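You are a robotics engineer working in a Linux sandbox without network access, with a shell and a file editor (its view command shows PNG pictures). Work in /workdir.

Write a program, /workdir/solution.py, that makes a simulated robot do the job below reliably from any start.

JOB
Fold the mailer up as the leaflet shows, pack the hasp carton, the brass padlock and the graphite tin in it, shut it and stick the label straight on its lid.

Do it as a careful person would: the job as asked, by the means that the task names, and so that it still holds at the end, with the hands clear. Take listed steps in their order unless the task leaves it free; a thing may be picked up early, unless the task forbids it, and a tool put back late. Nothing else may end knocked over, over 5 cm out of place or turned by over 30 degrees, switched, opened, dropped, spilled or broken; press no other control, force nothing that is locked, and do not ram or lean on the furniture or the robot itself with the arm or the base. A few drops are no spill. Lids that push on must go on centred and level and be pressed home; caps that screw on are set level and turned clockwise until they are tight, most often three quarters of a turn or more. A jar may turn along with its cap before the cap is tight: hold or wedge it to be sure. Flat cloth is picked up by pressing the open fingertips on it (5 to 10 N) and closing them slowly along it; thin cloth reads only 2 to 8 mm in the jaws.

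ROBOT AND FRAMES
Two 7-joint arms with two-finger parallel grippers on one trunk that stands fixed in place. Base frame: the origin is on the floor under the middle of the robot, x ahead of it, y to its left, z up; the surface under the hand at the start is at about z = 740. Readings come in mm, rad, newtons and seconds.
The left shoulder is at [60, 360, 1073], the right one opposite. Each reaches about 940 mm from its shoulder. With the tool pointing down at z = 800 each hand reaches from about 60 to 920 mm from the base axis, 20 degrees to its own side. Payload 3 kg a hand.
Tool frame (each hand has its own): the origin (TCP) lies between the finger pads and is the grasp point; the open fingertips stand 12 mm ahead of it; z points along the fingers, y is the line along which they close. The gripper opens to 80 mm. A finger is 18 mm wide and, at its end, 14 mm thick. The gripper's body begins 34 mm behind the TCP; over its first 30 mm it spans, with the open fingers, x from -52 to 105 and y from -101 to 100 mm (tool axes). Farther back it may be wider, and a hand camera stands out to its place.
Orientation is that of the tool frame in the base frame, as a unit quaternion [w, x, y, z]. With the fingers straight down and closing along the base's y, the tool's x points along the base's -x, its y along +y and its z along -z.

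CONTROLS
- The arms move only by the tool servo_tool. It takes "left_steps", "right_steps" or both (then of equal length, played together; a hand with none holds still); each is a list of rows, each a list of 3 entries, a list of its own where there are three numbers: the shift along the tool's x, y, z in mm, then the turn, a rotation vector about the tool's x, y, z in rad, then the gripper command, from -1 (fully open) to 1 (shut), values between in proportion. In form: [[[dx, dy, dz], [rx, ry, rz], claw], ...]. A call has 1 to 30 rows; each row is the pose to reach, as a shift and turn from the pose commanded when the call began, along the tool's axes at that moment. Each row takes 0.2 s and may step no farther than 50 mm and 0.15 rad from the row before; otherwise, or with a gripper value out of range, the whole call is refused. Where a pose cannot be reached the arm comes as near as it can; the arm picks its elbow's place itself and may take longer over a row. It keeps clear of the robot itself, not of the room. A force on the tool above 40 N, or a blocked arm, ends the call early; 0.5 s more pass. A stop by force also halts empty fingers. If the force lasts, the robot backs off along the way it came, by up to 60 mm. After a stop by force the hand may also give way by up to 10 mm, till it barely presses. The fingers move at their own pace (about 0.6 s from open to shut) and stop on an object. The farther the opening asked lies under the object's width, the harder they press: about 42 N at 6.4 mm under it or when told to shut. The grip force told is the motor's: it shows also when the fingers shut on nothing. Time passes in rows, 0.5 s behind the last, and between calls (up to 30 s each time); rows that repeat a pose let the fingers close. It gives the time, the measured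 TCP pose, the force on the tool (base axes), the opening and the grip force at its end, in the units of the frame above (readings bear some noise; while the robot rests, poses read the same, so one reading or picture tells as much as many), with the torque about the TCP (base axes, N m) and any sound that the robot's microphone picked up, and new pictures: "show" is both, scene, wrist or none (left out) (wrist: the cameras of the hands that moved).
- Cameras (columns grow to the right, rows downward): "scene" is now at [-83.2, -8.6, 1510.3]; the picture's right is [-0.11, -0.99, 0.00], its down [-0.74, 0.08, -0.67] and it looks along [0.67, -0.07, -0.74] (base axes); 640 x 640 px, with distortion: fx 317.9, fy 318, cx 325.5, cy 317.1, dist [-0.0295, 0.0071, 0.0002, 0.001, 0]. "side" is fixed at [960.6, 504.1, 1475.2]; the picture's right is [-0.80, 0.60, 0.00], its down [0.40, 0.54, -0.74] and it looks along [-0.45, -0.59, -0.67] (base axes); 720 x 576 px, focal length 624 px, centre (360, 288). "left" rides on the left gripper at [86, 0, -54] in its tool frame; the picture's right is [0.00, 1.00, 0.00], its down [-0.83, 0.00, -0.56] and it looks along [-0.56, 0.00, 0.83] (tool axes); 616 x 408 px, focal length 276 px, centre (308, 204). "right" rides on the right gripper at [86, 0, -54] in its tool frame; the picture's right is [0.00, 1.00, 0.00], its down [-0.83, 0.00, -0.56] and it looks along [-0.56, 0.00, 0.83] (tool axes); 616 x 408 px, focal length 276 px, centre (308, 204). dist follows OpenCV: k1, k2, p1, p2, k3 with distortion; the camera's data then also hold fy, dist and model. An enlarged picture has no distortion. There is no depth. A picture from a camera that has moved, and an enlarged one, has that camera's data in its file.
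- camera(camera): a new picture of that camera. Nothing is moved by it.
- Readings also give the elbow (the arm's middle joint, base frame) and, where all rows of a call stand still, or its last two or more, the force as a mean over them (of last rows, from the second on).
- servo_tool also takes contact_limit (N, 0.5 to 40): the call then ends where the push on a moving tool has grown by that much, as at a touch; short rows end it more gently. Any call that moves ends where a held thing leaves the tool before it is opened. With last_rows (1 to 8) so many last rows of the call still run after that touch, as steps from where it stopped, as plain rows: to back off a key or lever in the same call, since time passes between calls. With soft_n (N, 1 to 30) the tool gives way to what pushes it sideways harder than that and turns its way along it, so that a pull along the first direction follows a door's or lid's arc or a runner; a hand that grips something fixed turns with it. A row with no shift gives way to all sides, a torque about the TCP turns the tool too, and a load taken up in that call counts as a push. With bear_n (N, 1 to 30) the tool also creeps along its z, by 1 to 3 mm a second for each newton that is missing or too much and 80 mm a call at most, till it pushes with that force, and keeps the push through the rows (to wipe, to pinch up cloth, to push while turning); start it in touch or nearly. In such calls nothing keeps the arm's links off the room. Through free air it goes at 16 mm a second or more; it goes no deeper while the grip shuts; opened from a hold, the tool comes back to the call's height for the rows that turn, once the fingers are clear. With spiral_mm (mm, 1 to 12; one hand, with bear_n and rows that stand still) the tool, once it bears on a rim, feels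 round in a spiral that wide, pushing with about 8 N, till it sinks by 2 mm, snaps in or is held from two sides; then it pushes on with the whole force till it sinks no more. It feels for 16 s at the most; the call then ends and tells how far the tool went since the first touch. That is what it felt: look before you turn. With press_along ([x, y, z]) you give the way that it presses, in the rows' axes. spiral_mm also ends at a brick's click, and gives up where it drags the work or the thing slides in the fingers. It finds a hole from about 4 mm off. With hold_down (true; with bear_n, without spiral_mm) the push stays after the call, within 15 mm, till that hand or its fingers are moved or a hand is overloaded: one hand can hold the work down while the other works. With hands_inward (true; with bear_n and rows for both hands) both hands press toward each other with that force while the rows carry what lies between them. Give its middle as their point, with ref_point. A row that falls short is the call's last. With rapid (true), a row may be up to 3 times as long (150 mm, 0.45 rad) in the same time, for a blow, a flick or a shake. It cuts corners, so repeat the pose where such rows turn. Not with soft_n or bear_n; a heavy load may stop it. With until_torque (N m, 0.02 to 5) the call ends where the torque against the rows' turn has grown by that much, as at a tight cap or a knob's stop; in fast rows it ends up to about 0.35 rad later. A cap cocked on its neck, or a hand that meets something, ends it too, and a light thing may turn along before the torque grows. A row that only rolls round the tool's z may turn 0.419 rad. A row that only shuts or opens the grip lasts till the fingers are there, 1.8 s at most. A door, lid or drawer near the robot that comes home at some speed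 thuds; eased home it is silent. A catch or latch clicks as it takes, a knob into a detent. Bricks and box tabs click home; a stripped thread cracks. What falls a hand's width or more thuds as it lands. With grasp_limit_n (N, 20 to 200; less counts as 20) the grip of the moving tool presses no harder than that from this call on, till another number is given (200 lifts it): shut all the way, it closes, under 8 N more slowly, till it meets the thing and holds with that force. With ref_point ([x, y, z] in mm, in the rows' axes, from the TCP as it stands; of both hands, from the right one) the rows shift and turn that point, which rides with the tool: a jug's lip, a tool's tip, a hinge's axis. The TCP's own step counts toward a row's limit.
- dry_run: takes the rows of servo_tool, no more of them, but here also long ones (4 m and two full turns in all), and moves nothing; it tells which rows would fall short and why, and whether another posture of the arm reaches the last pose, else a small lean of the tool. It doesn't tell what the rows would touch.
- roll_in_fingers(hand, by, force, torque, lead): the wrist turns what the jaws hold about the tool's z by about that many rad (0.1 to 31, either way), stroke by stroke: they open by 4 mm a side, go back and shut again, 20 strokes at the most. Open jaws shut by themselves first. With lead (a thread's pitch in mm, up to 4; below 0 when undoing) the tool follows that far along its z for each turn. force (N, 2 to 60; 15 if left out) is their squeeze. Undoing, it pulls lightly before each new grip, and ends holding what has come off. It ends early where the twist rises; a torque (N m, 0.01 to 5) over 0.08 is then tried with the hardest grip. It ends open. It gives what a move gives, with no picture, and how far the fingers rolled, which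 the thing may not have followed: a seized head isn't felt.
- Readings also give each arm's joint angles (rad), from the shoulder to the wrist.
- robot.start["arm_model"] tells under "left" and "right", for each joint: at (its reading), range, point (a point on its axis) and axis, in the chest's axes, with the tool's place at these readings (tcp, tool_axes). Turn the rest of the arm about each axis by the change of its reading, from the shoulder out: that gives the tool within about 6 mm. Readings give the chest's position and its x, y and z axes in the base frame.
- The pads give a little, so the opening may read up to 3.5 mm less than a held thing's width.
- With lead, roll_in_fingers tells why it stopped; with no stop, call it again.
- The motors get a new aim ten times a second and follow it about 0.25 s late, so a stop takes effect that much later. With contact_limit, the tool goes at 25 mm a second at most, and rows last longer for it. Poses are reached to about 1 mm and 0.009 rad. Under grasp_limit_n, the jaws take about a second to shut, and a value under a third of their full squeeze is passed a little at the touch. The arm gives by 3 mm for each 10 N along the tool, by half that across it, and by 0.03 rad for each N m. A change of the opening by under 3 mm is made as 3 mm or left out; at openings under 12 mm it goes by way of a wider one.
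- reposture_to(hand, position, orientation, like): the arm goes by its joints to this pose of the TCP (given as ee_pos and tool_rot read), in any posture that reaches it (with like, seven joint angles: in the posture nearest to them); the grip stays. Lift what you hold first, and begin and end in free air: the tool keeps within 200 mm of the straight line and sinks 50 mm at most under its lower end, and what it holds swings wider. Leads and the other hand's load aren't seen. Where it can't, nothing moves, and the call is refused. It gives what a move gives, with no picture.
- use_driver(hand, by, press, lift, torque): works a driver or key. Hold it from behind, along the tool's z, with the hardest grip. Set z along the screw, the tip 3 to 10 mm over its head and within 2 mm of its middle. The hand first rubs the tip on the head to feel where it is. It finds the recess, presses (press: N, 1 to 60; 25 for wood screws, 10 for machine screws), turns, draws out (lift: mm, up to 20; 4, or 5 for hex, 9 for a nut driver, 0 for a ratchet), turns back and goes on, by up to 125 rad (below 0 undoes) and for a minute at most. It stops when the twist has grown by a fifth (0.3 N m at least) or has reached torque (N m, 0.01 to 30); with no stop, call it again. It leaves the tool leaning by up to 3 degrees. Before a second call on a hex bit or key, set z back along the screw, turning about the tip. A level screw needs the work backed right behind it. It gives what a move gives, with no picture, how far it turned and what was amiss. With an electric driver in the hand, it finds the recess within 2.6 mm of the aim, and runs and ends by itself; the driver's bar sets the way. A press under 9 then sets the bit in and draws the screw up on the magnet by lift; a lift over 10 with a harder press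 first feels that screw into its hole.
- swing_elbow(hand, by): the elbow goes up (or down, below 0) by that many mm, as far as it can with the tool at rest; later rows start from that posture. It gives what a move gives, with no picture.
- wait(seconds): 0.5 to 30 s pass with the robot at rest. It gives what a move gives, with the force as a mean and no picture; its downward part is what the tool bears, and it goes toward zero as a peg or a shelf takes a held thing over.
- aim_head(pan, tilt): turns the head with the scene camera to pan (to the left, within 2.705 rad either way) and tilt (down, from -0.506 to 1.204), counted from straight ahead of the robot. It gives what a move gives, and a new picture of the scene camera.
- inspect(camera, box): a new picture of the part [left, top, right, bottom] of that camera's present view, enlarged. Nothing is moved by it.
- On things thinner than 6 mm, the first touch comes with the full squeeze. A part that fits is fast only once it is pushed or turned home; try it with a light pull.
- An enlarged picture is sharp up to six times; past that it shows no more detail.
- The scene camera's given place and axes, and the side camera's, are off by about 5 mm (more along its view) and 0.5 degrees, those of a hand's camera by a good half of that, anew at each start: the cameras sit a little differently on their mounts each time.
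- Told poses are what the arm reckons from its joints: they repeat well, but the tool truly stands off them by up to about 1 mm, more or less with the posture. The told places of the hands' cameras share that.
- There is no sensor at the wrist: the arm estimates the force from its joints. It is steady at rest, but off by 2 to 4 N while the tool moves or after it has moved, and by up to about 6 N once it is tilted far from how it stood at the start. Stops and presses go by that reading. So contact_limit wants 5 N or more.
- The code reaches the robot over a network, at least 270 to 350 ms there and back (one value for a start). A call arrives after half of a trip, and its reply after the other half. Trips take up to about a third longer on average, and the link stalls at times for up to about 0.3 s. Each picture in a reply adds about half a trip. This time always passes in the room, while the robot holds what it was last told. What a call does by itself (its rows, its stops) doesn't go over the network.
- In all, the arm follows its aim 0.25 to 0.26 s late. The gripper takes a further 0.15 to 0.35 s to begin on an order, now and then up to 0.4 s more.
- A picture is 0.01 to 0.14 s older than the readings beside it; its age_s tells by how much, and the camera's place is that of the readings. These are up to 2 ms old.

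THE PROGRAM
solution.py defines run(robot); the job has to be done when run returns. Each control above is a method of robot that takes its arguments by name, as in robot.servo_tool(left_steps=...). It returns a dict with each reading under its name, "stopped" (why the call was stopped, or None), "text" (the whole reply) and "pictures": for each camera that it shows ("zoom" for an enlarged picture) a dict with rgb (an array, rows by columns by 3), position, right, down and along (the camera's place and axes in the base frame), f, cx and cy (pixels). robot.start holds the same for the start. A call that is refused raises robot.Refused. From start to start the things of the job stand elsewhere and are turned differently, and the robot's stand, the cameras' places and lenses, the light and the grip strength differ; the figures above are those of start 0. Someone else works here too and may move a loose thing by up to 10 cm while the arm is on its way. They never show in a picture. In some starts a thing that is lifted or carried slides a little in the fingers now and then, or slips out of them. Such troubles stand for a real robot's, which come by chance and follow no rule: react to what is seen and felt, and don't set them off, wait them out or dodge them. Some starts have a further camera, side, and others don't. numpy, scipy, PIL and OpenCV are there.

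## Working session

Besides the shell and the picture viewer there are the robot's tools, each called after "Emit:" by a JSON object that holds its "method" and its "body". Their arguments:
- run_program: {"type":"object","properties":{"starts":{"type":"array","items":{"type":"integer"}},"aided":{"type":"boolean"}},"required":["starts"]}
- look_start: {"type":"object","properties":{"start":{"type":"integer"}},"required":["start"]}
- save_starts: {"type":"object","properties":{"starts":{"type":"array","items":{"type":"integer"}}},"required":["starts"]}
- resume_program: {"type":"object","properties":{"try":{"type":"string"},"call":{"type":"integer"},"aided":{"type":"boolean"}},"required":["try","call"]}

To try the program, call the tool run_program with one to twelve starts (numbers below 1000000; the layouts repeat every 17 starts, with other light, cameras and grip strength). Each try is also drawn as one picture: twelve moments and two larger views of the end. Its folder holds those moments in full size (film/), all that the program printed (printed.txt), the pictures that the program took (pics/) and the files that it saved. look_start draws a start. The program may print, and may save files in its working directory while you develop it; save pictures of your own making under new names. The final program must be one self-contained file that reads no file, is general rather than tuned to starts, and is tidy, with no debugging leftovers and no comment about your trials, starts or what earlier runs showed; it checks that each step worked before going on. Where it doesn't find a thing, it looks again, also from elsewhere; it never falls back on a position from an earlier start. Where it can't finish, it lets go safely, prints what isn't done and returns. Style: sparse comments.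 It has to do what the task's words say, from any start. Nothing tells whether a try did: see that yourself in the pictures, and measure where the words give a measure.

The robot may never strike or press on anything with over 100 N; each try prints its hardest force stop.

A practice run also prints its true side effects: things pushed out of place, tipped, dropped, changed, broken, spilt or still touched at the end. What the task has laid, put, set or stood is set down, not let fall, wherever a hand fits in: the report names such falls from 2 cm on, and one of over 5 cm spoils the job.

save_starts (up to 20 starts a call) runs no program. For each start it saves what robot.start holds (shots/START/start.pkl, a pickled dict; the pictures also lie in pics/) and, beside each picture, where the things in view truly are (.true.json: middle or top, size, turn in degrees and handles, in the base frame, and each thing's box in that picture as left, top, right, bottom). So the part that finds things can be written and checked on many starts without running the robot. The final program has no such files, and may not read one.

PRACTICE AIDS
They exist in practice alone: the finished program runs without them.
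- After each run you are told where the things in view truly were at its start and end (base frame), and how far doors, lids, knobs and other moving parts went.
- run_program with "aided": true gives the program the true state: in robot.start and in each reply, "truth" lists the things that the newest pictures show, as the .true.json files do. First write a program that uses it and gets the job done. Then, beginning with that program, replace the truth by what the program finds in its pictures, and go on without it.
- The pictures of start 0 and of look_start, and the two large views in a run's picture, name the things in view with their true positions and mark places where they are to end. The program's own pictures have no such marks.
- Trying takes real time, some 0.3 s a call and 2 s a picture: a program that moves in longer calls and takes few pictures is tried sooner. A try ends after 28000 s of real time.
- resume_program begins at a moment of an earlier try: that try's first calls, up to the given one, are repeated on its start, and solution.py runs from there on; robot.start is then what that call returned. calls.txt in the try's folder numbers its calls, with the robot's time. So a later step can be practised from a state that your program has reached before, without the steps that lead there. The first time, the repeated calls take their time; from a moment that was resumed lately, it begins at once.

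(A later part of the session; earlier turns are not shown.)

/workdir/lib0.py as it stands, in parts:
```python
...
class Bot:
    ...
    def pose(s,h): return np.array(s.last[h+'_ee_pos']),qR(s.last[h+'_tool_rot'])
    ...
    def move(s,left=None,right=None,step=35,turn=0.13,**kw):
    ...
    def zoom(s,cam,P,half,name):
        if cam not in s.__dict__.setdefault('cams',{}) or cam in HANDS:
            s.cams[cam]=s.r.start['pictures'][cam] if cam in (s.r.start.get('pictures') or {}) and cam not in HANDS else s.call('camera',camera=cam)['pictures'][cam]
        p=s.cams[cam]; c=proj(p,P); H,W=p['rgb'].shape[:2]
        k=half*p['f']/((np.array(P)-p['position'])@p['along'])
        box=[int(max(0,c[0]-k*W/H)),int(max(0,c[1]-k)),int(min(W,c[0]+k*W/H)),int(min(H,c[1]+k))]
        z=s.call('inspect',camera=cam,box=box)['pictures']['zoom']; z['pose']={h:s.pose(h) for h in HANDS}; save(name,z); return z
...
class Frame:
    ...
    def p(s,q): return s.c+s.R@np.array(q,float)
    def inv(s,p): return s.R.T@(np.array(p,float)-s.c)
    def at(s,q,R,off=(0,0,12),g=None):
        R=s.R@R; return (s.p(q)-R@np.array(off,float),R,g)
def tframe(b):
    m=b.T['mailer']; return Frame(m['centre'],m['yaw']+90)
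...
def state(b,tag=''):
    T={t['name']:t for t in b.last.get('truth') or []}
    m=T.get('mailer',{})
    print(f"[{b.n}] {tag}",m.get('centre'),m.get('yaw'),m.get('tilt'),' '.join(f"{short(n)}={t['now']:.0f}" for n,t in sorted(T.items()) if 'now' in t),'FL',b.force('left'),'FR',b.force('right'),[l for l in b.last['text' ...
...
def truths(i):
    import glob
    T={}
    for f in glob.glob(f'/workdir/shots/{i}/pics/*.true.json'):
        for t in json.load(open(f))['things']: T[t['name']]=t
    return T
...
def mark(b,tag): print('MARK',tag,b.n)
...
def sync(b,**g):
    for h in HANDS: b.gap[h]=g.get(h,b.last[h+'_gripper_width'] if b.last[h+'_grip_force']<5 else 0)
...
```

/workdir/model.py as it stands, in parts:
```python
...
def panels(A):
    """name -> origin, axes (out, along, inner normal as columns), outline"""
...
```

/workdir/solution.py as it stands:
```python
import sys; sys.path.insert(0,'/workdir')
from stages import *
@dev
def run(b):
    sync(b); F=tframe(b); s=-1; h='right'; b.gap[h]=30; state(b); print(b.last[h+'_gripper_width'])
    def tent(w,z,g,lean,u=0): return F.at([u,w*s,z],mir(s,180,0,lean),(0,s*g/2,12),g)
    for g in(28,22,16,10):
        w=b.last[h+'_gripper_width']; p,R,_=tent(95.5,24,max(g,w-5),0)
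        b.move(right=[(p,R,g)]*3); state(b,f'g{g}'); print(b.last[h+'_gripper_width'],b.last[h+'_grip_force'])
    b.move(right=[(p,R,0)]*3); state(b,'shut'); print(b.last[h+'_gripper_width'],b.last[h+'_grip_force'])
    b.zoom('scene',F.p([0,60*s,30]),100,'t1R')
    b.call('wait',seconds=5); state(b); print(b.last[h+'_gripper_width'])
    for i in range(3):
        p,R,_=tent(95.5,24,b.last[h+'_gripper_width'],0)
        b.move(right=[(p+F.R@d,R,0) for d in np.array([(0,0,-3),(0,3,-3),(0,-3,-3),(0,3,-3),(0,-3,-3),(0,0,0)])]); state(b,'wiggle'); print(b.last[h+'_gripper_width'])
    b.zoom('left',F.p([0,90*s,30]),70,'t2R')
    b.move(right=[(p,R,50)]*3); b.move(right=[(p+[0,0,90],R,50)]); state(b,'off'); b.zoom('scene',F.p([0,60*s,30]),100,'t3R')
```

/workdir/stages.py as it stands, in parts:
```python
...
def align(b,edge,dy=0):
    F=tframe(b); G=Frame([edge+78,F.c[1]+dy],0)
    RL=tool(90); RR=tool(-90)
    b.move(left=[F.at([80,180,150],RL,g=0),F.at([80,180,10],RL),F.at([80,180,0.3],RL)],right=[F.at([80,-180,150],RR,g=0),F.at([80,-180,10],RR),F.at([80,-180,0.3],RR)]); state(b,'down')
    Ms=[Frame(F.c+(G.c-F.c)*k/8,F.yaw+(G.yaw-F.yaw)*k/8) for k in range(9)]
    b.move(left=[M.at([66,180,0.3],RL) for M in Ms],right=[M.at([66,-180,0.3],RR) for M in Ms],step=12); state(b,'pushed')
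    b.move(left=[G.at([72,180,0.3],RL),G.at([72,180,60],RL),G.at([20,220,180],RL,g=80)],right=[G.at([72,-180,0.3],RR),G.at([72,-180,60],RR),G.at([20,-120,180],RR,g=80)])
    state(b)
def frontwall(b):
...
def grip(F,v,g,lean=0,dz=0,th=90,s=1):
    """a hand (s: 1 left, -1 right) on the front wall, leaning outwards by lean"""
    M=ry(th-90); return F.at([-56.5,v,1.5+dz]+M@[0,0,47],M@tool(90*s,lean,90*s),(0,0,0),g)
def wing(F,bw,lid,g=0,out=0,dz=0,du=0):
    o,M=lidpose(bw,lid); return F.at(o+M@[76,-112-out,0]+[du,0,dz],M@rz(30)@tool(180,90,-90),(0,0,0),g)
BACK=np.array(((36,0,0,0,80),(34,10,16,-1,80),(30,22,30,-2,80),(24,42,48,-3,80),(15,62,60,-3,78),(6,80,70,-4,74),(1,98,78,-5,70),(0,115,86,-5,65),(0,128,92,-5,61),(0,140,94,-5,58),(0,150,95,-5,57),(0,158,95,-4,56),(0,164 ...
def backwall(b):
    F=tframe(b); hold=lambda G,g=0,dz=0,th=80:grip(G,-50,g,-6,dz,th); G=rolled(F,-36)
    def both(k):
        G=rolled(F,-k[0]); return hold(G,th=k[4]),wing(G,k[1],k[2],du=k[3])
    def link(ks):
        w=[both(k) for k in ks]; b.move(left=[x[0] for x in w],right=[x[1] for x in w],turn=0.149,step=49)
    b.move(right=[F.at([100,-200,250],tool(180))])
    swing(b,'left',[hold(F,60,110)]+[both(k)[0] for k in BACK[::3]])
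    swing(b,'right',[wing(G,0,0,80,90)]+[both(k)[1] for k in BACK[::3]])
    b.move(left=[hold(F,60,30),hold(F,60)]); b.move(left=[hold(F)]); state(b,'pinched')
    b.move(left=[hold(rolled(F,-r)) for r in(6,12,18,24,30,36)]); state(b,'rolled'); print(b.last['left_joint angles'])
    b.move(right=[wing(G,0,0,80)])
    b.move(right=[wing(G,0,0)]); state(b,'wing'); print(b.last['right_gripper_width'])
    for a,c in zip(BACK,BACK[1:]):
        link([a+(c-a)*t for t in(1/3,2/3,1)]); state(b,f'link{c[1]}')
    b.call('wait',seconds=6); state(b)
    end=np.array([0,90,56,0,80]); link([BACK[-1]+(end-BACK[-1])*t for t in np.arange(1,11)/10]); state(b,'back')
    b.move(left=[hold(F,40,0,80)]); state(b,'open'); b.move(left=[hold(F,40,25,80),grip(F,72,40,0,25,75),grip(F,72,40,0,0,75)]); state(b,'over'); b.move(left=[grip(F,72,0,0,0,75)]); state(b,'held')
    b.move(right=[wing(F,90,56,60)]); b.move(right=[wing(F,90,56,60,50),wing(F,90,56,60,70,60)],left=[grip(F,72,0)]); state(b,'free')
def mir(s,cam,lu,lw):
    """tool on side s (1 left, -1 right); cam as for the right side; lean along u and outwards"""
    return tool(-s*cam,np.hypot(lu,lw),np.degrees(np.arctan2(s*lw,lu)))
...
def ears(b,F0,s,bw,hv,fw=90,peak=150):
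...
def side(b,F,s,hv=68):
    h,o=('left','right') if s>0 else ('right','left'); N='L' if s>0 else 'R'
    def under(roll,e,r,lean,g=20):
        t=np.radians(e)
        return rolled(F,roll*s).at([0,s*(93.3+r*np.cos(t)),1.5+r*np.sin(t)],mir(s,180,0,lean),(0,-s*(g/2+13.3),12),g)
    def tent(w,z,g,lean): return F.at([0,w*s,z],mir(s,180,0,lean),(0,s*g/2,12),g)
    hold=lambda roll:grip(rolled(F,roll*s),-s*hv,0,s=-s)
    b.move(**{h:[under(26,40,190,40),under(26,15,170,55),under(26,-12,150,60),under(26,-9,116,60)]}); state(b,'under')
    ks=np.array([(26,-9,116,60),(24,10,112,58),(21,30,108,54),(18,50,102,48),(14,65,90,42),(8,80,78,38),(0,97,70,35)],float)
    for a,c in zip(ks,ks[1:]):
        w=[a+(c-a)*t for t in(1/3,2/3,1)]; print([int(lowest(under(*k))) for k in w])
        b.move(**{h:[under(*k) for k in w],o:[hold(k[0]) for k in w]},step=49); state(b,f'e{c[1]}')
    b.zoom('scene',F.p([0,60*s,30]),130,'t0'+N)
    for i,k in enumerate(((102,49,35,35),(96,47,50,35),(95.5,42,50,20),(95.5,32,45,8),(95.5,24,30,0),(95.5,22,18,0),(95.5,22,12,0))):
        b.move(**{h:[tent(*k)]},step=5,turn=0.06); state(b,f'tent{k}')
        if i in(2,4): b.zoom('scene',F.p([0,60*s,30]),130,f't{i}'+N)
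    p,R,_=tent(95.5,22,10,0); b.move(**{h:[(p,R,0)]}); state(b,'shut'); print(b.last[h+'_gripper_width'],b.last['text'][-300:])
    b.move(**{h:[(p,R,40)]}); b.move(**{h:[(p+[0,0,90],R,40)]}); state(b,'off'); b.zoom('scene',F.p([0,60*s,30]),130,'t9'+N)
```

View /workdir/start0/pics/000_side.png

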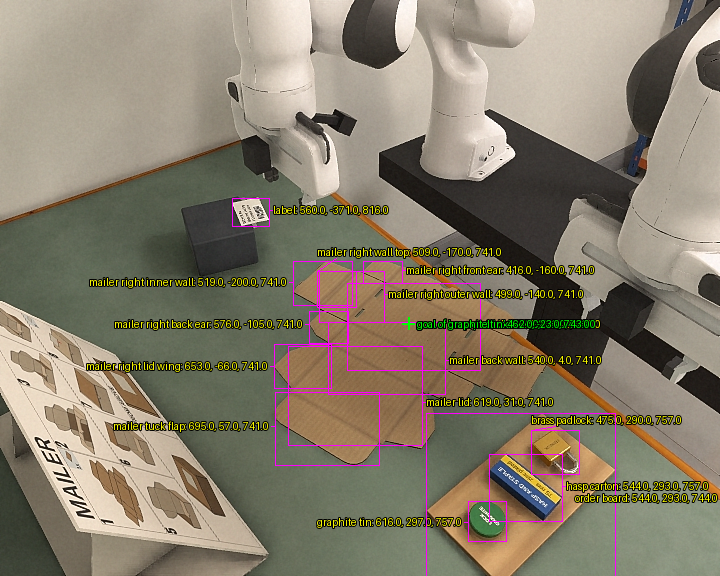

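```bash
cd /workdir; ls runs; ls runs/032*; ./lg 032; ls tmp; ls pics | head
```

```text
002_start0
003_start0
003_start1
003_start2
003_start3
003_start4
003_start5
004_start3
005_start0
006_start3
007_start3
008_start3
009_start3
010_start3
011_start3
012_start3
013_start3
014_start3
015_start16
016_start16
017_start16
018_start16
019_start16
020_start16
021_start16
022_start16
023_start16
024_start16
025_start16
026_start16
027_start16
028_start16
029_start16
030_start16
031_start16
032_start16
033_start16
034_start16
calls.txt
eR.pkl
eR.png
film
film.png
log.txt
pics
printed.txt
solution.py
t0R.pkl
t0R.png
t2R.pkl
t2R.png
 swing left margin 0.68 like [1.5, 0.54, -0.57, 1.9, 0.05, 0.83, -0.6] got [1.499, 0.538, -0.569, 1.897, 0.051, 0.831, -0.602] off [-0.2 -0.2 -0.4] 4.5s 
 swing right margin 0.60 like [-0.32, 0.84, 0.44, 1.36, 0.52, 1.61, -0.33] got [-0.307, 0.838, 0.428, 1.354, 0.525, 1.613, -0.333] off [ 0.5 0.3 -0.3] 3.2s 
[5] pinched [500, -76, 742] -90 0 FW=80 RFE=-1 FL [ 0.6 0.9 -0.5] FR [ 0. -1.2 0.8] 
[6] rolled [500, -46, 825] -90 34 FW=80 LOW=2 RFE=-1 FL [ 2.2 -1.3 0.5] FR [ 1.4 -0.9 1.6] 
[0.75, 0.269, 0.187, 2.361, 0.859, 0.089, -1.424]
[8] wing [500, -46, 825] -90 34 FW=80 L=-1 RFE=-1 RLW=2 FL [ 1.1 -0.3 1.9] FR [ 1.4 -1.6 0.4] 
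2.6
[9] link10 [499, -47, 822] -90 32 BW=5 FW=83 L=8 RFE=-1 RLW=2 FL [-2. -0.3 0.8] FR [ 1.8 -0.6 0.7] 
[10] link22 [497, -52, 816] -89 28 BW=11 FW=86 L=13 RFE=-1 RLW=2 FL [-3.5 -0.4 -1.2] FR [ 5.4 -0.7 2.1] 
[11] link42 [493, -59, 805] -89 23 BW=19 FW=92 L=20 RFE=-1 RLW=2 FL [-7.4 0.1 -3.4] FR [7.9 0.3 3. ] 
[12] link62 [495, -68, 781] -89 14 BW=52 FW=84 L=5 RFE=-1 RLW=3 FL [-6. 1.5 -2. ] FR [ 6.9 -1.1 2.4] 
[13] link80 [496, -73, 759] -89 5 BW=74 FW=79 L=-5 RFE=-1 RLW=3 FL [-6.2 2.4 -2. ] FR [ 7.4 -0.5 2.1] 
[14] link98 [496, -74, 746] -89 2 BW=92 FW=74 L=-14 RFE=-1 RLW=4 FL [-5.1 2.6 -1.9] FR [ 8.1 -1.8 1.3] 
[15] link115 [495, -75, 744] -88 1 BW=110 FW=68 L=-22 RFE=-1 RLW=4 ROW=1 FL [-5.7 4.3 2.4] FR [ 7.9 -1.7 1.8] 
[16] link128 [496, -75, 743] -88 1 BW=123 FW=64 L=-29 RFE=-1 RLW=3 ROW=1 FL [-6.4 2.8 1.3] FR [ 9. -3. 2.1] 
[17] link138 [495, -75, 743] -88 1 BW=133 FW=60 L=-34 RBE=-1 RFE=-1 RLW=3 FL [-6.3 2.8 1.2] FR [ 8.1 -2.6 1.2] 
[18] link144 [495, -75, 742] -88 0 BW=137 FW=59 L=-36 RBE=-2 RFE=-1 RLW=3 FL [-8.9 2.8 3.8] FR [ 8.8 -1.5 3.8] 
[19] [496, -75, 742] -89 0 BW=138 FW=59 L=-37 RBE=-5 RFE=-1 RLW=3 FL [-8.7 2.8 4.6] FR [ 8. -3. 2.5] 
[20] back [500, -74, 744] -89 1 BW=86 FW=81 L=-24 RBE=-1 RFE=-1 RLW=2 ROW=1 FL [-0.8 1.6 4.8] FR [-0.4 -3.7 0. ] 
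[21] open [498, -72, 743] -91 1 BW=81 FW=80 L=-19 RBE=-1 RFE=-1 RLW=-1 ROW=1 FL [0.7 0.1 1.3] FR [ 0. 0.3 -0.7] 
[22] over [498, -72, 743] -91 1 FW=80 LBE=-1 LFE=-1 LIW=1 LWT=7 L=-19 RBE=-1 RLW=-1 FL [-0.7 0.6 -0.3] FR [ 0.6 0.6 -1.2] 
[23] held [498, -72, 743] -91 1 FW=77 LBE=-1 LFE=-1 LIW=1 LWT=7 L=-19 RBE=-1 RLW=-1 FL [-1.2 -0.6 0.2] FR [1.7 1. 0.5] 
[25] free [499, -71, 742] -90 0 BW=75 FW=90 LBE=-1 LFE=-1 LIW=1 LWT=7 RBE=-1 RLW=-1 FL [-0.9 -1.3 -0.9] FR [ 0.9 -0.9 0.9] 
MARK back 25
[-56.2 66.6 48.9]
[27] rolled [500, -55, 804] -90 25 BW=73 FW=89 LBE=-1 LFE=-1 LIW=6 LOW=2 LWT=17 L=-19 RFE=-1 FL [ 1.6 -2. 4.3] FR [ 1.1 -1. 0.1] 
 swing right margin 0.42 like [-0.07, 0.1, 0.26, 2.19, 0.44, 0.8, -0.77] got [-0.101, 0.105, 0.29, 2.194, 0.436, 0.798, -0.766] off [-0.1 -0.3 0.6] 3.6s 
[29] behind [500, -55, 804] -90 25 FW=89 LBE=-1 LFE=-1 LOW=2 LWT=17 RBE=-1 RLW=-1 FL [ 1.2 -0.3 5.9] FR [0. 0.3 0.6] 
[30] back ear [498, -55, 806] -91 25 FW=91 LFE=-1 LOW=3 LWT=17 RBE=42 RFE=-1 RLW=-1 FL [1.6 0.3 3.4] FR [ 0.2 -1.2 -0.9] 
[31] back ear [499, -55, 804] -90 25 BW=85 FW=90 LFE=-1 LOW=3 RBE=104 RFE=-1 RLW=-1 FL [ 2.1 -0.6 5.2] FR [-0.5 -1.1 0. ] 
[32] back ear [500, -55, 804] -90 25 BW=80 FW=89 LFE=-1 LOW=2 LWT=17 RBE=148 RFE=-1 RLW=-1 FL [ 2.6 -0.6 4.5] FR [-1. -0.9 0.6] 
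[33] [500, -55, 804] -90 25 BW=80 FW=89 LFE=-1 LOW=2 LWT=17 RBE=148 RFE=-1 RLW=-1 FL [ 2.3 -0.4 4.8] FR [-0.8 -0.8 0.2] 
[34] rel [499, -55, 804] -90 25 FW=89 LFE=-1 LOW=2 LWT=17 RBE=86 RFE=-1 RLW=-1 FL [1.8 0.5 4.7] FR [-0.4 0.6 -0.7] 
[35] before [499, -55, 804] -90 25 FW=89 LBE=-1 LFE=-1 LIW=6 LOW=2 LWT=17 RFE=-1 FL [1.3 0.2 5.3] FR [0. 0.3 0. ] 
[36] front ear [501, -54, 804] -90 25 FW=89 LBE=-1 LFE=-1 LOW=2 LWT=17 RBE=86 RFE=39 FL [ 3.1 -0.3 4.5] FR [-0.7 -0.5 -0.3] 
[37] front ear [500, -54, 804] -90 25 FW=89 LBE=-1 LFE=-1 LOW=2 LWT=17 RBE=86 RFE=106 FL [ 2.4 -1. 4.1] FR [-1.3 -1.6 0.7] 
[38] front ear [499, -55, 804] -90 25 FW=89 LBE=-1 LFE=-1 LOW=2 LWT=17 RBE=86 RFE=148 FL [ 0.9 -0.9 4.3] FR [-0.4 -1.2 -0.5] 
[39] [499, -55, 804] -90 25 FW=89 LBE=-1 LFE=-1 LOW=2 LWT=17 RBE=86 RFE=148 FL [ 0.6 -1. 4.6] FR [-0.3 -0.9 -0.6] 
[40] rel [499, -55, 804] -90 25 FW=89 LBE=-1 LFE=-1 LOW=2 LWT=17 RBE=86 RFE=86 FL [ 1.4 -1.9 4. ] FR [-1. 0.2 -1. ] 
MARK ears 42
[43] under [499, -55, 804] -90 25 BW=76 FW=89 LBE=-1 LFE=-1 LIW=6 LOW=2 LWT=17 FL [3. 1.5 5.4] FR [ 0. -0.6 0. ] 
[113, 121, 127]
[44] e10 [499, -56, 800] -90 23 BW=76 FW=90 LBE=-1 LFE=-1 LIW=5 LOW=2 LWT=16 RIW=4 ROW=8 RWT=5 FL [2.2 1. 3.2] FR [-1. -2. -0.6] 
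[132, 136, 139]
[45] e30 [500, -59, 792] -90 20 FW=89 LBE=-1 LFE=-1 LOW=2 LWT=14 RBE=86 RFE=86 RIW=8 ROW=24 RWT=9 FL [-0.2 2. 3.8] FR [ 0.8 -1.8 0.5] 
[142, 144, 144]
[46] e50 [499, -62, 785] -90 17 FW=90 LBE=-1 LFE=-1 LOW=2 LWT=12 RBE=86 RFE=86 RIW=7 ROW=46 RWT=8 FL [ 0.4 2.3 -0.4] FR [-1.1 -0.1 2.1] 
[138, 131, 124]
[47] e65 [499, -65, 775] -90 13 FW=90 LFE=-1 LOW=2 LWT=9 RBE=86 RFE=87 RIW=6 RLW=-1 ROW=62 RWT=6 FL [ 0.8 2.3 -0.1] FR [-0.1 -0.6 1. ] 
[112, 100, 88]
[48] e80 [500, -68, 760] -90 7 FW=89 LFE=-1 LOW=2 LWT=7 RBE=86 RFE=88 RIW=4 RLW=-1 ROW=80 RWT=4 FL [ 2.3 2.8 -1.2] FR [-1. -1.2 0.4] 
[72, 54, 37]
[49] e97 [501, -69, 742] -89 0 FW=89 LFE=-1 LOW=1 LWT=7 RBE=92 RFE=90 RIW=10 RLW=-1 ROW=90 RWT=23 FL [ 1.7 2.5 -0.2] FR [-2.8 -3.8 10.5] 
[51] tent(102, 49, 35, 35) [501, -68, 742] -89 0 FW=89 LFE=-1 LOW=1 LWT=7 RBE=97 RFE=103 RIW=8 RLW=-1 ROW=91 RWT=55 FL [0.4 5. 0.6] FR [ 0.5 -6. 2.9] 
[52] tent(96, 47, 50, 35) [500, -70, 742] -89 0 FW=90 LFE=-1 LOW=1 LWT=7 RBE=98 RFE=96 RIW=10 RLW=-1 ROW=91 RWT=59 FL [0.5 2.9 0. ] FR [-0.2 -3. 2. ] 
[53] tent(95.5, 42, 50, 20) [500, -71, 742] -89 0 BW=76 FW=90 LFE=-1 LOW=1 RBE=100 RFE=90 RIW=28 RLW=-1 ROW=90 RWT=67 FL [ 1.4 0.4 -1.8] FR [-1. -0.7 3.1] 
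[55] tent(95.5, 32, 45, 8) [499, -71, 742] -90 0 BW=76 FW=90 LFE=-1 LOW=1 LWT=7 RBE=95 RFE=90 RIW=69 ROW=90 RWT=55 FL [-0.3 0.9 -0.8] FR [ 0.1 -0.9 2.6] 
 stopped: stopped in row 3 (right hand): the held thing left the tool; the commanded pose is now the measured one
[56] ABORT [499, -71, 742] -90 0 BW=76 FW=90 LFE=-1 LOW=1 LWT=7 RBE=89 RFE=89 RIW=104 ROW=89 RWT=44 FL [-0.5 -1.3 0.3] FR [-0.4 1.4 -0.5] 
total calls: 72 156.8 s servo_tool
a.png
b.png
blank_raw.png
ear.py
ear2.py
hand.py
m0.png
m1.png
o1
o2
rect.py
t1.py
t2.py
t3.py
t4.py
t5.py
top.py
```

```bash
cd /workdir; ./mont 3 520 runs/032_start16/eR.png runs/032_start16/t0R.png runs/032_start16/t2R.png; python3 -c "
import json,glob
for f in glob.glob('shots/16/pics/*scene.true.json'):
    d=json.load(open(f))
    for t in d['things']: print(t)
    print({k:v for k,v in d.items() if k!='things'})
"
```

```text
{'name': 'mailer', 'centre': [541.0, -78.0, 741.0], 'size': [186.0, 113.0, 3.0], 'yaw': -81.0, 'tilt': 0, 'foot_top_z': [740.0, 743.0], 'box': [330, 307, 386, 335]}
{'name': 'hasp carton', 'centre': [680.0, 253.0, 757.0], 'size': [85.0, 36.0, 16.0], 'yaw': -69.0, 'tilt': 0, 'foot_top_z': [749.0, 765.0], 'box': [260, 280, 284, 293]}
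{'name': 'mailer inside', 'top': [545.0, -78.0, 743.0], 'size': [142.0, 86.0], 'yaw': -81.0}
{'name': 'brass padlock', 'centre': [613.0, 232.0, 757.0], 'size': [40.0, 62.0, 16.0], 'yaw': 12.0, 'tilt': 0, 'foot_top_z': [749.0, 765.0], 'box': [267, 293, 283, 304]}
{'name': 'graphite tin', 'centre': [749.0, 275.0, 757.0], 'size': [44.0, 44.0, 16.0], 'yaw': -72.0, 'tilt': 0, 'foot_top_z': [749.0, 765.0], 'box': [264, 270, 275, 280]}
{'name': 'label', 'centre': [675.0, -374.0, 816.0], 'size': [76.0, 50.0, 0.0], 'yaw': -122.0, 'tilt': 0, 'foot_top_z': [815.0, 816.0], 'box': [426, 276, 451, 291]}
{'name': 'mailer right back ear', 'centre': [641.0, -179.0, 741.0], 'handles': [[640.0, -199.0, 741.0]], 'moves': 'turns', 'axis': [-0.99, -0.15, 0.0], 'pivot': [639.0, -154.0, 741.0], 'now': 0.0, 'shut_open': [90.0, 0.0], 'box': [375, 296, 391, 307]}
{'name': 'mailer right lid wing', 'centre': [725.0, -155.0, 741.0], 'handles': [[739.0, -173.0, 741.0]], 'moves': 'turns', 'axis': [-0.99, -0.15, 0.0], 'pivot': [719.0, -134.0, 741.0], 'now': 0.0, 'shut_open': [90.0, 0.0], 'box': [368, 278, 382, 296]}
{'name': 'mailer right wall top', 'centre': [564.0, -231.0, 741.0], 'moves': 'turns', 'axis': [-0.99, -0.15, 0.0], 'pivot': [563.0, -228.0, 741.0], 'now': 0.0, 'shut_open': [90.0, 0.0], 'box': [394, 306, 404, 329]}
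{'name': 'mailer right outer wall', 'centre': [559.0, -199.0, 741.0], 'moves': 'turns', 'axis': [-0.99, -0.15, 0.0], 'pivot': [555.0, -171.0, 741.0], 'now': -0.0, 'shut_open': [90.0, 0.0], 'box': [379, 305, 403, 332]}
{'name': 'mailer right inner wall', 'centre': [569.0, -263.0, 741.0], 'handles': [[572.0, -283.0, 741.0]], 'moves': 'turns', 'axis': [-0.99, -0.15, 0.0], 'pivot': [564.0, -235.0, 741.0], 'now': 0.0, 'shut_open': [90.0, 0.0], 'box': [396, 306, 419, 329]}
{'name': 'mailer back wall', 'centre': [625.0, -65.0, 741.0], 'moves': 'turns', 'axis': [0.15, -0.99, 0.0], 'pivot': [597.0, -70.0, 741.0], 'now': -0.0, 'shut_open': [90.0, 0.0], 'box': [329, 296, 378, 310]}
{'name': 'label feeder', 'centre': [725.0, -405.0, 777.0], 'size': [120.0, 118.0, 75.0], 'yaw': -122.0, 'tilt': 0, 'foot_top_z': [740.0, 815.0], 'box': [419, 261, 463, 302]}
{'name': 'order board', 'centre': [680.0, 253.0, 744.0], 'size': [120.0, 230.0, 9.0], 'yaw': -72.0, 'tilt': 0, 'foot_top_z': [740.0, 749.0], 'box': [254, 267, 293, 314]}
{'name': 'mailer lid', 'centre': [708.0, -53.0, 741.0], 'moves': 'turns', 'axis': [0.15, -0.99, 0.0], 'pivot': [654.0, -61.0, 741.0], 'now': -0.0, 'shut_open': [90.0, 0.0], 'box': [328, 276, 373, 298]}
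{'name': 'mailer right front ear', 'centre': [475.0, -204.0, 741.0], 'handles': [[481.0, -223.0, 741.0]], 'moves': 'turns', 'axis': [-0.99, -0.15, 0.0], 'pivot': [469.0, -180.0, 741.0], 'now': -0.0, 'shut_open': [90.0, 0.0], 'box': [385, 331, 403, 344]}
{'time_s': 0.0}
```

View /workdir/tmp/a.png

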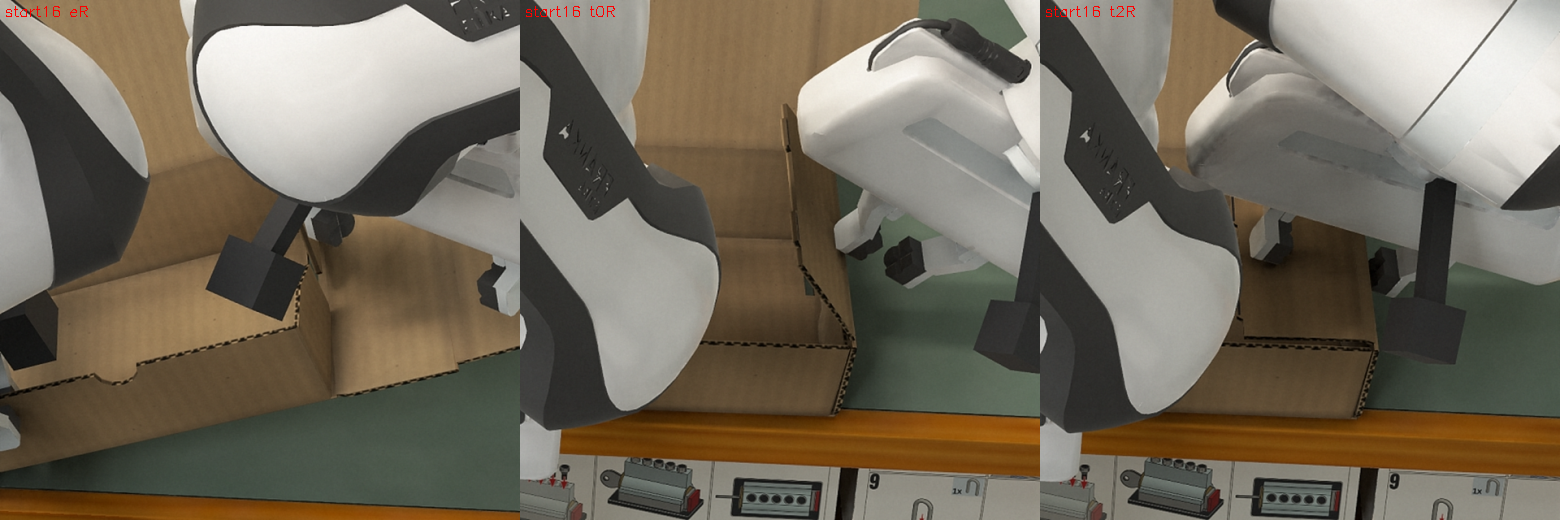

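```bash
cd /workdir; cat > tmp/lay.py <<'E'
import sys; sys.path.insert(0,'/workdir')
from lib0 import *
import model
EDGE=[347,391,332,343,389,332,401,382,336,341,445,390,285,382,341,339,419]
ims=[]
for i in range(17):
    T=truths(i); im=np.full((300,400,3),255,np.uint8); sc=0.31
    px=lambda P:np.int32(np.c_[200-sc*np.array(P)[:,1],300-sc*(np.array(P)[:,0]-100)])
    m=T['mailer']; F=Frame(m['centre'],m['yaw']+90)
    for n,(o,M,poly) in model.panels({}).items(): cv2.polylines(im,[px([F.p(q) for q in o+poly@M[:,:2].T])],True,(60,110,160),1)
    out=[]
    for n,t in T.items():
        if 'size' in t and 'centre' in t and n!='mailer':
            G=Frame(t['centre'],t['yaw']); a,c=t['size'][:2]
            cv2.polylines(im,[px([G.p([x*a/2,y*c/2,0]) for x,y in((1,1),(1,-1),(-1,-1),(-1,1))])],True,(0,0,200) if 'label' in n else (0,120,0),1)
            out.append(f"{n.split()[-1]} {F.inv(t['centre'])[:2].round().astype(int).tolist()} {(t['yaw']-m['yaw']+180)%360-180:.0f}")
    cv2.line(im,*map(tuple,px([[EDGE[i],700],[EDGE[i],-700]]).tolist()),(0,0,0),1)
    for y in(360,-360): cv2.circle(im,tuple(px([[110,y]])[0].tolist()),6,(0,0,0),1)
    cv2.line(im,*map(tuple,px([[100,0],[1000,0]]).tolist()),(200,200,200),1)
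    cv2.putText(im,str(i),(4,16),0,0.6,(0,0,0),1); cv2.rectangle(im,(0,0),(399,299),(0,0,0)); ims.append(im)
    print(i,m['centre'][:2],m['yaw']+90,EDGE[i],'; '.join(sorted(out)))
ims+=[np.full_like(ims[0],255)]*3
cv2.imwrite('tmp/a.png',np.vstack([np.hstack(ims[i:i+5]) for i in range(0,20,5)]))
E
python3 tmp/lay.py
```

```text
0 [459.0, -24.0] 19.0 347 board [184, 272] -16; carton [184, 272] -13; label [-17, -361] -34; padlock [117, 292] 68; tin [253, 252] -16
1 [511.0, 39.0] 23.0 391 carton [183, 239] -24; feeder [21, -345] -16; label [-35, -329] -16; padlock [121, 271] 57; tin [247, 207] -27
2 [496.0, -60.0] 14.0 332 board [165, 263] 156; carton [165, 263] 159; label [-78, -403] 5; padlock [228, 234] -120; tin [99, 292] 156
3 [504.0, -64.0] 1.0 343 board [79, 274] -13; carton [79, 274] -10; feeder [110, -329] 31; label [61, -359] 31; padlock [11, 291] 71; tin [149, 257] -13
4 [526.0, -49.0] -27.0 389 board [-103, 327] 28; carton [-103, 327] 31; label [178, -259] 2; padlock [-165, 295] 112; tin [-39, 361] 28
5 [451.0, -32.0] 3.0 332 board [107, 312] -2; carton [107, 312] 1; label [40, -309] -22; padlock [38, 316] 82; tin [179, 309] -2
6 [514.0, -155.0] 22.0 401 board [216, 242] -28; carton [216, 242] -25; label [-128, -342] -33; padlock [156, 276] 56; tin [280, 207] -28
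7 [540.0, -132.0] -10.0 382 board [-42, 334] 161; carton [-42, 334] 164; feeder [157, -249] -18; label [102, -231] -18; padlock [24, 311] -115; tin [-110, 356] 161
8 [445.0, -55.0] 12.0 336 board [160, 267] -13; carton [160, 267] -10; label [-40, -347] -38; padlock [92, 283] 71; tin [230, 251] -13
9 [503.0, -142.0] -20.0 341 carton [-79, 319] 20; feeder [203, -305] -11; label [145, -294] -11; padlock [-146, 300] 101; tin [-11, 341] 17
10 [574.0, -125.0] 29.0 445 carton [273, 270] -46; feeder [-111, -291] -6; label [-168, -284] -6; padlock [228, 323] 35; tin [320, 215] -49
11 [522.0, -133.0] -23.0 390 board [-69, 335] 16; carton [-69, 335] 19; feeder [212, -273] 5; label [154, -277] 5; padlock [-137, 317] 100; tin [1, 354] 16
12 [456.0, -176.0] -29.0 285 board [-183, 325] -148; carton [-183, 325] -145; feeder [206, -244] 17; label [151, -262] 17; padlock [-122, 361] -64; tin [-244, 288] -148
13 [498.0, -19.0] 12.0 382 board [159, 311] -19; carton [159, 311] -16; feeder [118, -261] -46; label [78, -219] -46; padlock [94, 335] 65; tin [227, 288] -19
14 [462.0, -208.0] 13.0 341 board [152, 318] -17; carton [152, 318] -14; feeder [83, -307] -1; label [26, -305] -1; padlock [86, 339] 67; tin [220, 297] -17
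15 [500.0, -25.0] -10.0 339 board [20, 283] 176; carton [20, 283] 179; label [32, -356] -25; padlock [90, 278] -100; tin [-52, 287] 176
16 [541.0, -78.0] 9.0 419 board [189, 305] 9; carton [189, 305] 12; feeder [131, -352] -41; label [86, -313] -41; padlock [120, 295] 93; tin [261, 316] 9
```

View /workdir/tmp/a.png

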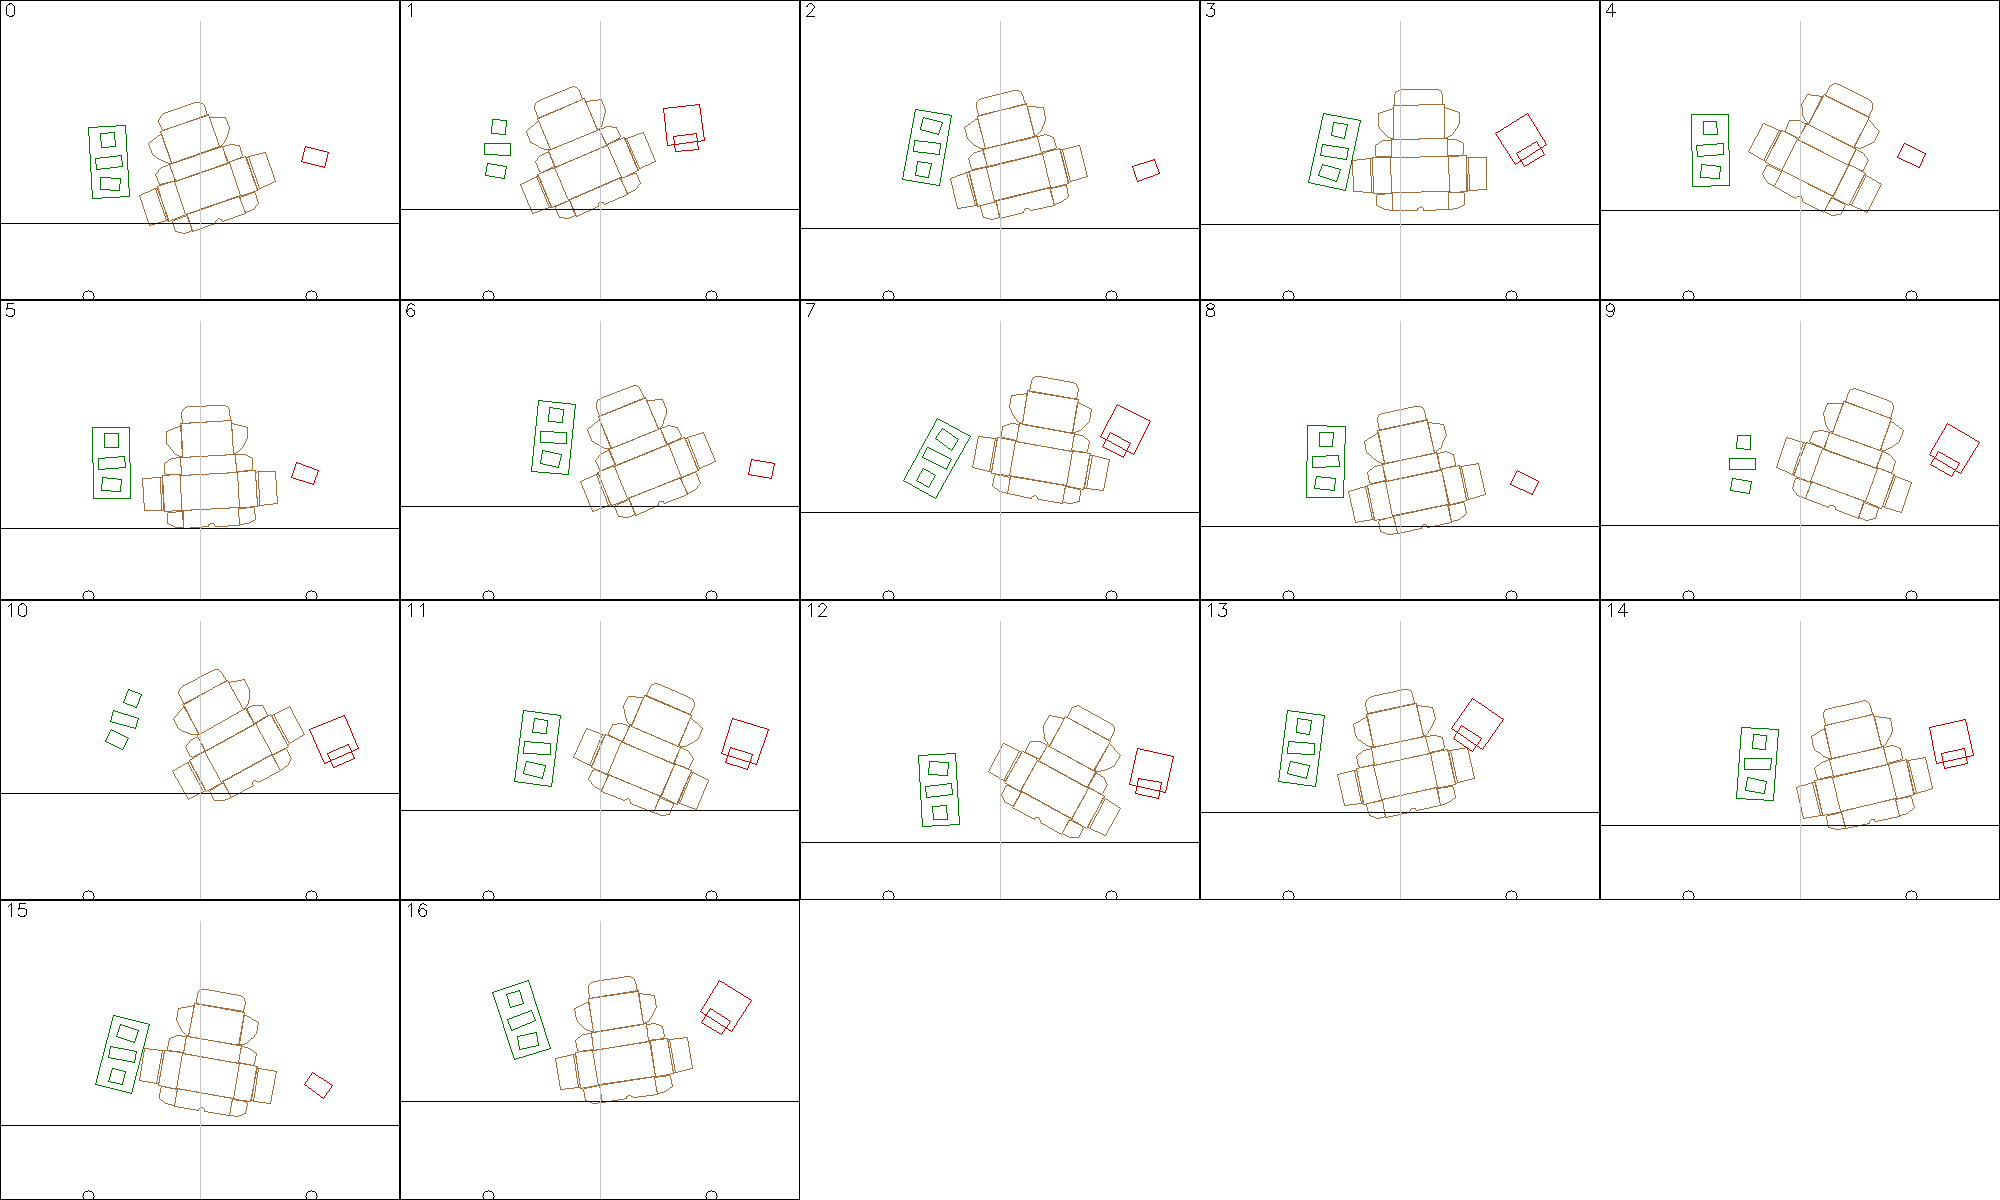

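```bash
cd /workdir; ./lg 022; grep -n "wait" runs/022*/solution.py runs/022*/calls.txt; ./lg 020 | tail -22
```

```text
[1] down [541, -78, 741] -81 0 FL [ 1. -0.4 0.7] FR [-3. -0.3 2.3] 
[2] pushed [482, -78, 742] -90 0 FL [1. 0.6 1. ] FR [-1.3 0.2 -0.9] 
[3] [482, -78, 742] -90 0 FL [-0.1 0.5 0. ] FR [ 0.2 -0.6 -0.1] 
MARK aligned 3
[0.047, 0.684, 0.367, 1.986, 2.187, 0.592, 0.944]
[6] see [480, -77, 756] -90 18 FW=-2 FL [2.3 0.1 0.1] FR [-0.8 -1.7 1.5] 
[7] under [480, -77, 756] -90 17 BW=-1 FW=-2 FL [1.3 0.3 0.1] FR [-1.3 -0.9 1.1] 
[9] off [476, -78, 747] -90 7 BW=11 FW=-2 LLW=8 L=6 FL [ 1.4 -0.1 -1.2] FR [-2.1 -2.5 8.9] 
[10] hold [477, -78, 742] -90 1 BW=19 FW=-2 LLW=12 L=9 FL [ 1.2 -0.5 -1.7] FR [ 0.4 -2.6 14.9] 
[11] scoop [477, -77, 742] -90 0 BW=43 FW=-2 LLW=6 L=10 FL [ 2.5 -1.8 -0.4] FR [-0.2 -2.3 15.2] 
[-0.11, 0.773, 0.377, 1.99, 1.621, 1.271, 0.908]
[13] pinch [477, -77, 742] -90 0 BW=43 FW=-2 L=10 FL [ 0.4 -1.4 1.5] FR [ 0.5 -1.7 14.2] 
4.6 9.1
[14] link60 [477, -77, 741] -90 0 BW=55 FW=-2 L=15 FL [ 2.7 -0.1 0.1] FR [ 0.1 -1.6 12.9] 
(([ 0.1, -0.5, 0.8]), ([-0. , 0.1, 0.2]))
[15] link80 [477, -77, 741] -90 0 BW=72 FW=-2 L=6 FL [ 7. -0.3 4.2] FR [ 0.6 -1.4 12. ] 
(([ 1.2, -0.2, 2.2]), ([-0.1, -0.5, 0.2]))
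[16] link95 [477, -77, 741] -90 0 BW=86 FW=-2 LLW=1 L=-2 FL [7.2 0.3 9.8] FR [ 0.6 -1.5 12. ] 
(([ 2.1, -0.4, 4.5]), ([-0.1, -1. , 0.2]))
[17] link105 [477, -77, 741] -90 0 BW=94 FW=-2 LLW=1 L=-9 FL [ 7.5 0.1 15.9] FR [ 0.4 -1.8 12.3] 
(([ 2.7, -0.3, 5.9]), ([-0. , -1.1, 0.3]))
[18] left alone [476, -77, 742] -90 0 BW=94 LLW=1 L=-9 FL [ 7.3 2.7 16.2] FR [-0.5 1.5 0.8] 
[19] link115 [476, -77, 742] -90 0 BW=104 LLW=1 L=-13 FL [ 4.4 2.7 21.2] FR [-0.1 0.7 0.2] 
(([2.2, 0.1, 7.8]), ([-0.5, -1.2, -0.1]))
[20] link125 [476, -77, 742] -90 0 BW=116 L=-17 FL [-0.2 3.8 27.4] FR [-0.8 0.3 0.3] 
(([ 0.3, -0.5, 8.3]), ([-0.3, -1. , 0. ]))
[21] link132 [481, -80, 743] -89 1 BW=128 LBE=-1 LLW=-1 LOW=1 L=-24 FL [-2.7 1.6 19.9] FR [-0.4 0.4 0.1] 
(([-1.7, -1.1, 5.8]), ([-0.8, -1. , -0.2]))
[22] link138 [481, -80, 743] -89 1 BW=135 LBE=-1 LLW=-1 LOW=1 L=-27 FL [-4.8 1.3 17.8] FR [-0.5 0.4 -0.3] 
(([-1.4, -1.6, 5.7]), ([-0.5, -0.6, -0.3]))
[23] link142 [482, -80, 743] -89 1 BW=138 LBE=-4 LLW=-1 LOW=1 L=-27 FL [-3.3 1. 21.1] FR [-0.3 0.5 -0.1] 
(([-1.7, -1.6, 6.2]), ([-0.6, -1.2, -0.1]))
[25] [483, -80, 743] -89 1 BW=140 LBE=-7 LLW=-1 LOW=1 L=-28 FL [-1.8 0.1 17.1] FR [-0.4 0.5 -0.1] 
[26] back [482, -78, 743] -90 1 BW=82 LBE=-1 LOW=1 L=-14 FL [ 3.7 -0.6 5.1] FR [-0.7 0.5 -0.3] 
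[27] free [481, -78, 741] -90 0 LBE=-1 LOW=1 L=-12 FL [2.4 0. 1.5] FR [-1. 0.3 -1.5] 
MARK back 28
total calls: 28 70.9 s inspect
runs/022_start16/calls.txt:25:25 64.1 s wait
[17] hold [506, -75, 741] -97 0 FW=139 LFE=-8 RFE=-8 FL [-5.7 1.4 3.2] FR [ 1.6 -1.7 13.1] 
[18] rel [506, -75, 741] -97 0 FW=83 LFE=-1 RFE=-1 FL [ 0.4 0.8 -0.9] FR [ 1.4 -1.5 13.5] 
[19] th140 [506, -75, 741] -97 0 FW=138 LFE=-5 RFE=-5 FL [-5.8 1.7 5.5] FR [ 1.5 -1.7 12.9] 
(([-1.2, 0.1, 1.6]), ([-0.3, 0.1, -0.3]))
[20] hold [506, -75, 741] -98 0 FW=139 LFE=-8 RFE=-8 FL [-5. 1.2 4.8] FR [ 1.9 -1.8 12.9] 
[21] rel [506, -75, 741] -98 0 FW=83 LFE=-1 RFE=-1 FL [-0.9 1.1 0.8] FR [ 1.6 -1.8 13.3] 
[22] th140 [506, -75, 741] -98 0 FW=138 LFE=-6 RFE=-6 FL [-8.4 4. 3.9] FR [ 1.8 -1.9 13.1] 
(([-1.9, 0.8, 0.9]), ([-0.2, 0.3, -0. ]))
[23] hold [506, -75, 741] -98 0 FW=139 LFE=-9 RFE=-9 FL [-6.9 3.1 3.1] FR [ 2.3 -2.1 12.9] 
[24] hold [506, -75, 741] -98 0 FW=139 LFE=-9 RFE=-9 FL [-6.5 2.8 3.1] FR [ 2.2 -2.3 12.9] 
[25] rel [506, -75, 741] -98 0 FW=83 LFE=-1 RFE=-1 FL [ 0.9 0.5 -0.3] FR [ 2.1 -2.1 12.7] 
[26] th140 [506, -75, 741] -98 0 FW=138 LFE=-6 RFE=-6 FL [-5.5 4.9 6.7] FR [ 2.3 -2.3 12.8] 
(([-1.3, 0.5, 1.1]), ([-0.2, 0.1, -0.1]))
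[27] hold [506, -75, 741] -98 0 FW=139 LFE=-9 RFE=-9 FL [-4.2 4.2 6.1] FR [ 2.3 -2.4 12.8] 
[28] hold [506, -75, 741] -98 0 FW=139 LFE=-9 RFE=-9 FL [-4.1 4.1 5.9] FR [ 2.5 -2.6 12.8] 
[29] hold [506, -75, 741] -98 0 FW=139 LFE=-9 RFE=-9 FL [-4. 3.8 6. ] FR [ 2.5 -2.5 12.7] 
[30] hold [506, -75, 741] -98 0 FW=139 LFE=-9 RFE=-9 FL [-3.8 3.6 6.1] FR [ 2.6 -2.6 12.8] 
[31] rel [506, -75, 741] -98 0 FW=83 LFE=-1 RFE=-1 FL [-0.2 1. 0.5] FR [ 2.3 -2.5 12.9] 
[32] [506, -75, 741] -98 0 FW=83 LFE=-1 RFE=-1 FL [-0.1 1.2 0.4] FR [ 2.1 -2.7 13.2] 
[33] [506, -75, 741] -98 0 FW=83 LFE=-1 RFE=-1 FL [-0.1 1.2 0.4] FR [ 1.8 -2.4 13.2] 
[34] [506, -75, 741] -98 0 FW=83 LFE=-1 RFE=-1 FL [-0.2 1.1 0.4] FR [ 1.8 -2.6 13.4] 
total calls: 53 406.3 s wait
```

```bash
cd /workdir; python3 - <<'E'
import re
s=open('stages.py').read()
s=s.replace("(0,140,94,-5,58),(0,150,95,-5,57),(0,158,95,-4,56),(0,164,95,-3,55))","(0,138,96,-5,58),(0,145,98,-5,57))")
s=s.replace("[76,-112-out,0]","[64,-112-out,0]").replace("grip(G,-50,g,-6,dz,th)","grip(G,-60,g,-10,dz,th)")
s=s.replace("end=np.array([0,90,56,0,80])","end=np.array([0,85,63,0,80])").replace("wing(F,90,56,","wing(F,85,63,")
i=s.index("    for i,k in enumerate(((102,49")
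s=s[:i]+'''    mark(b,'outer')
def lock(b,F,s):
    h='left' if s>0 else 'right'; N='L' if s>0 else 'R'
    def tent(w,z,g,lean): return F.at([0,w*s,z],mir(s,180,0,lean),(0,s*g/2,12),g)
    for i,k in enumerate(((102,49,35,35),(96,47,50,35),(95.5,42,50,20),(95.5,32,45,8),(95.5,24,30,0),(95.5,24,30,0),(95.5,24,22,0),(95.5,24,16,0),(95.5,24,10,0))):
        b.move(**{h:[tent(*k)]*2},step=5,turn=0.06); state(b,f'tent{k}'); print(b.last[h+'_gripper_width'],b.last[h+'_grip_force'])
    p,R,_=tent(95.5,24,10,0); b.move(**{h:[(p,R,0)]*3}); state(b,'shut'); print(b.last[h+'_gripper_width'],b.last['text'][-300:])
    b.zoom('scene',F.p([0,60*s,30]),100,'t1'+N)
    for i in range(3):
        p,R,_=tent(95.5,24,b.last[h+'_gripper_width'],0)
        b.move(**{h:[(p+F.R@d,R,0) for d in np.array([(0,0,-3),(0,3,-3),(0,-3,-3),(0,3,-3),(0,-3,-3),(0,0,0)])]}); state(b,'wiggle'); print(b.last[h+'_gripper_width'])
    b.move(**{h:[(p,R,40)]*3}); b.move(**{h:[(p+[0,0,90],R,40)]}); state(b,'off'); b.zoom('scene',F.p([0,60*s,30]),100,'t9'+N)
'''
open('stages.py','w').write(s)
E
cat runs/025*/solution.py; cat > solution.py <<'E'
import sys; sys.path.insert(0,'/workdir')
from stages import *
@dev
def run(b):
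    align(b,419); mark(b,'aligned'); frontwall(b); mark(b,'front')
    sync(b); backwall(b); mark(b,'back'); F=tframe(b); p=F.inv(b.pose('left')[0]); ears(b,F,-1,80,p[1]); mark(b,'ears'); side(b,F,-1,p[1]); lock(b,F,-1)
E
```

```text
import sys; sys.path.insert(0,'/workdir')
from stages import *
@dev
def run(b):
    align(b,419); mark(b,'aligned'); frontwall(b); mark(b,'front'); backwall(b); mark(b,'back')
```

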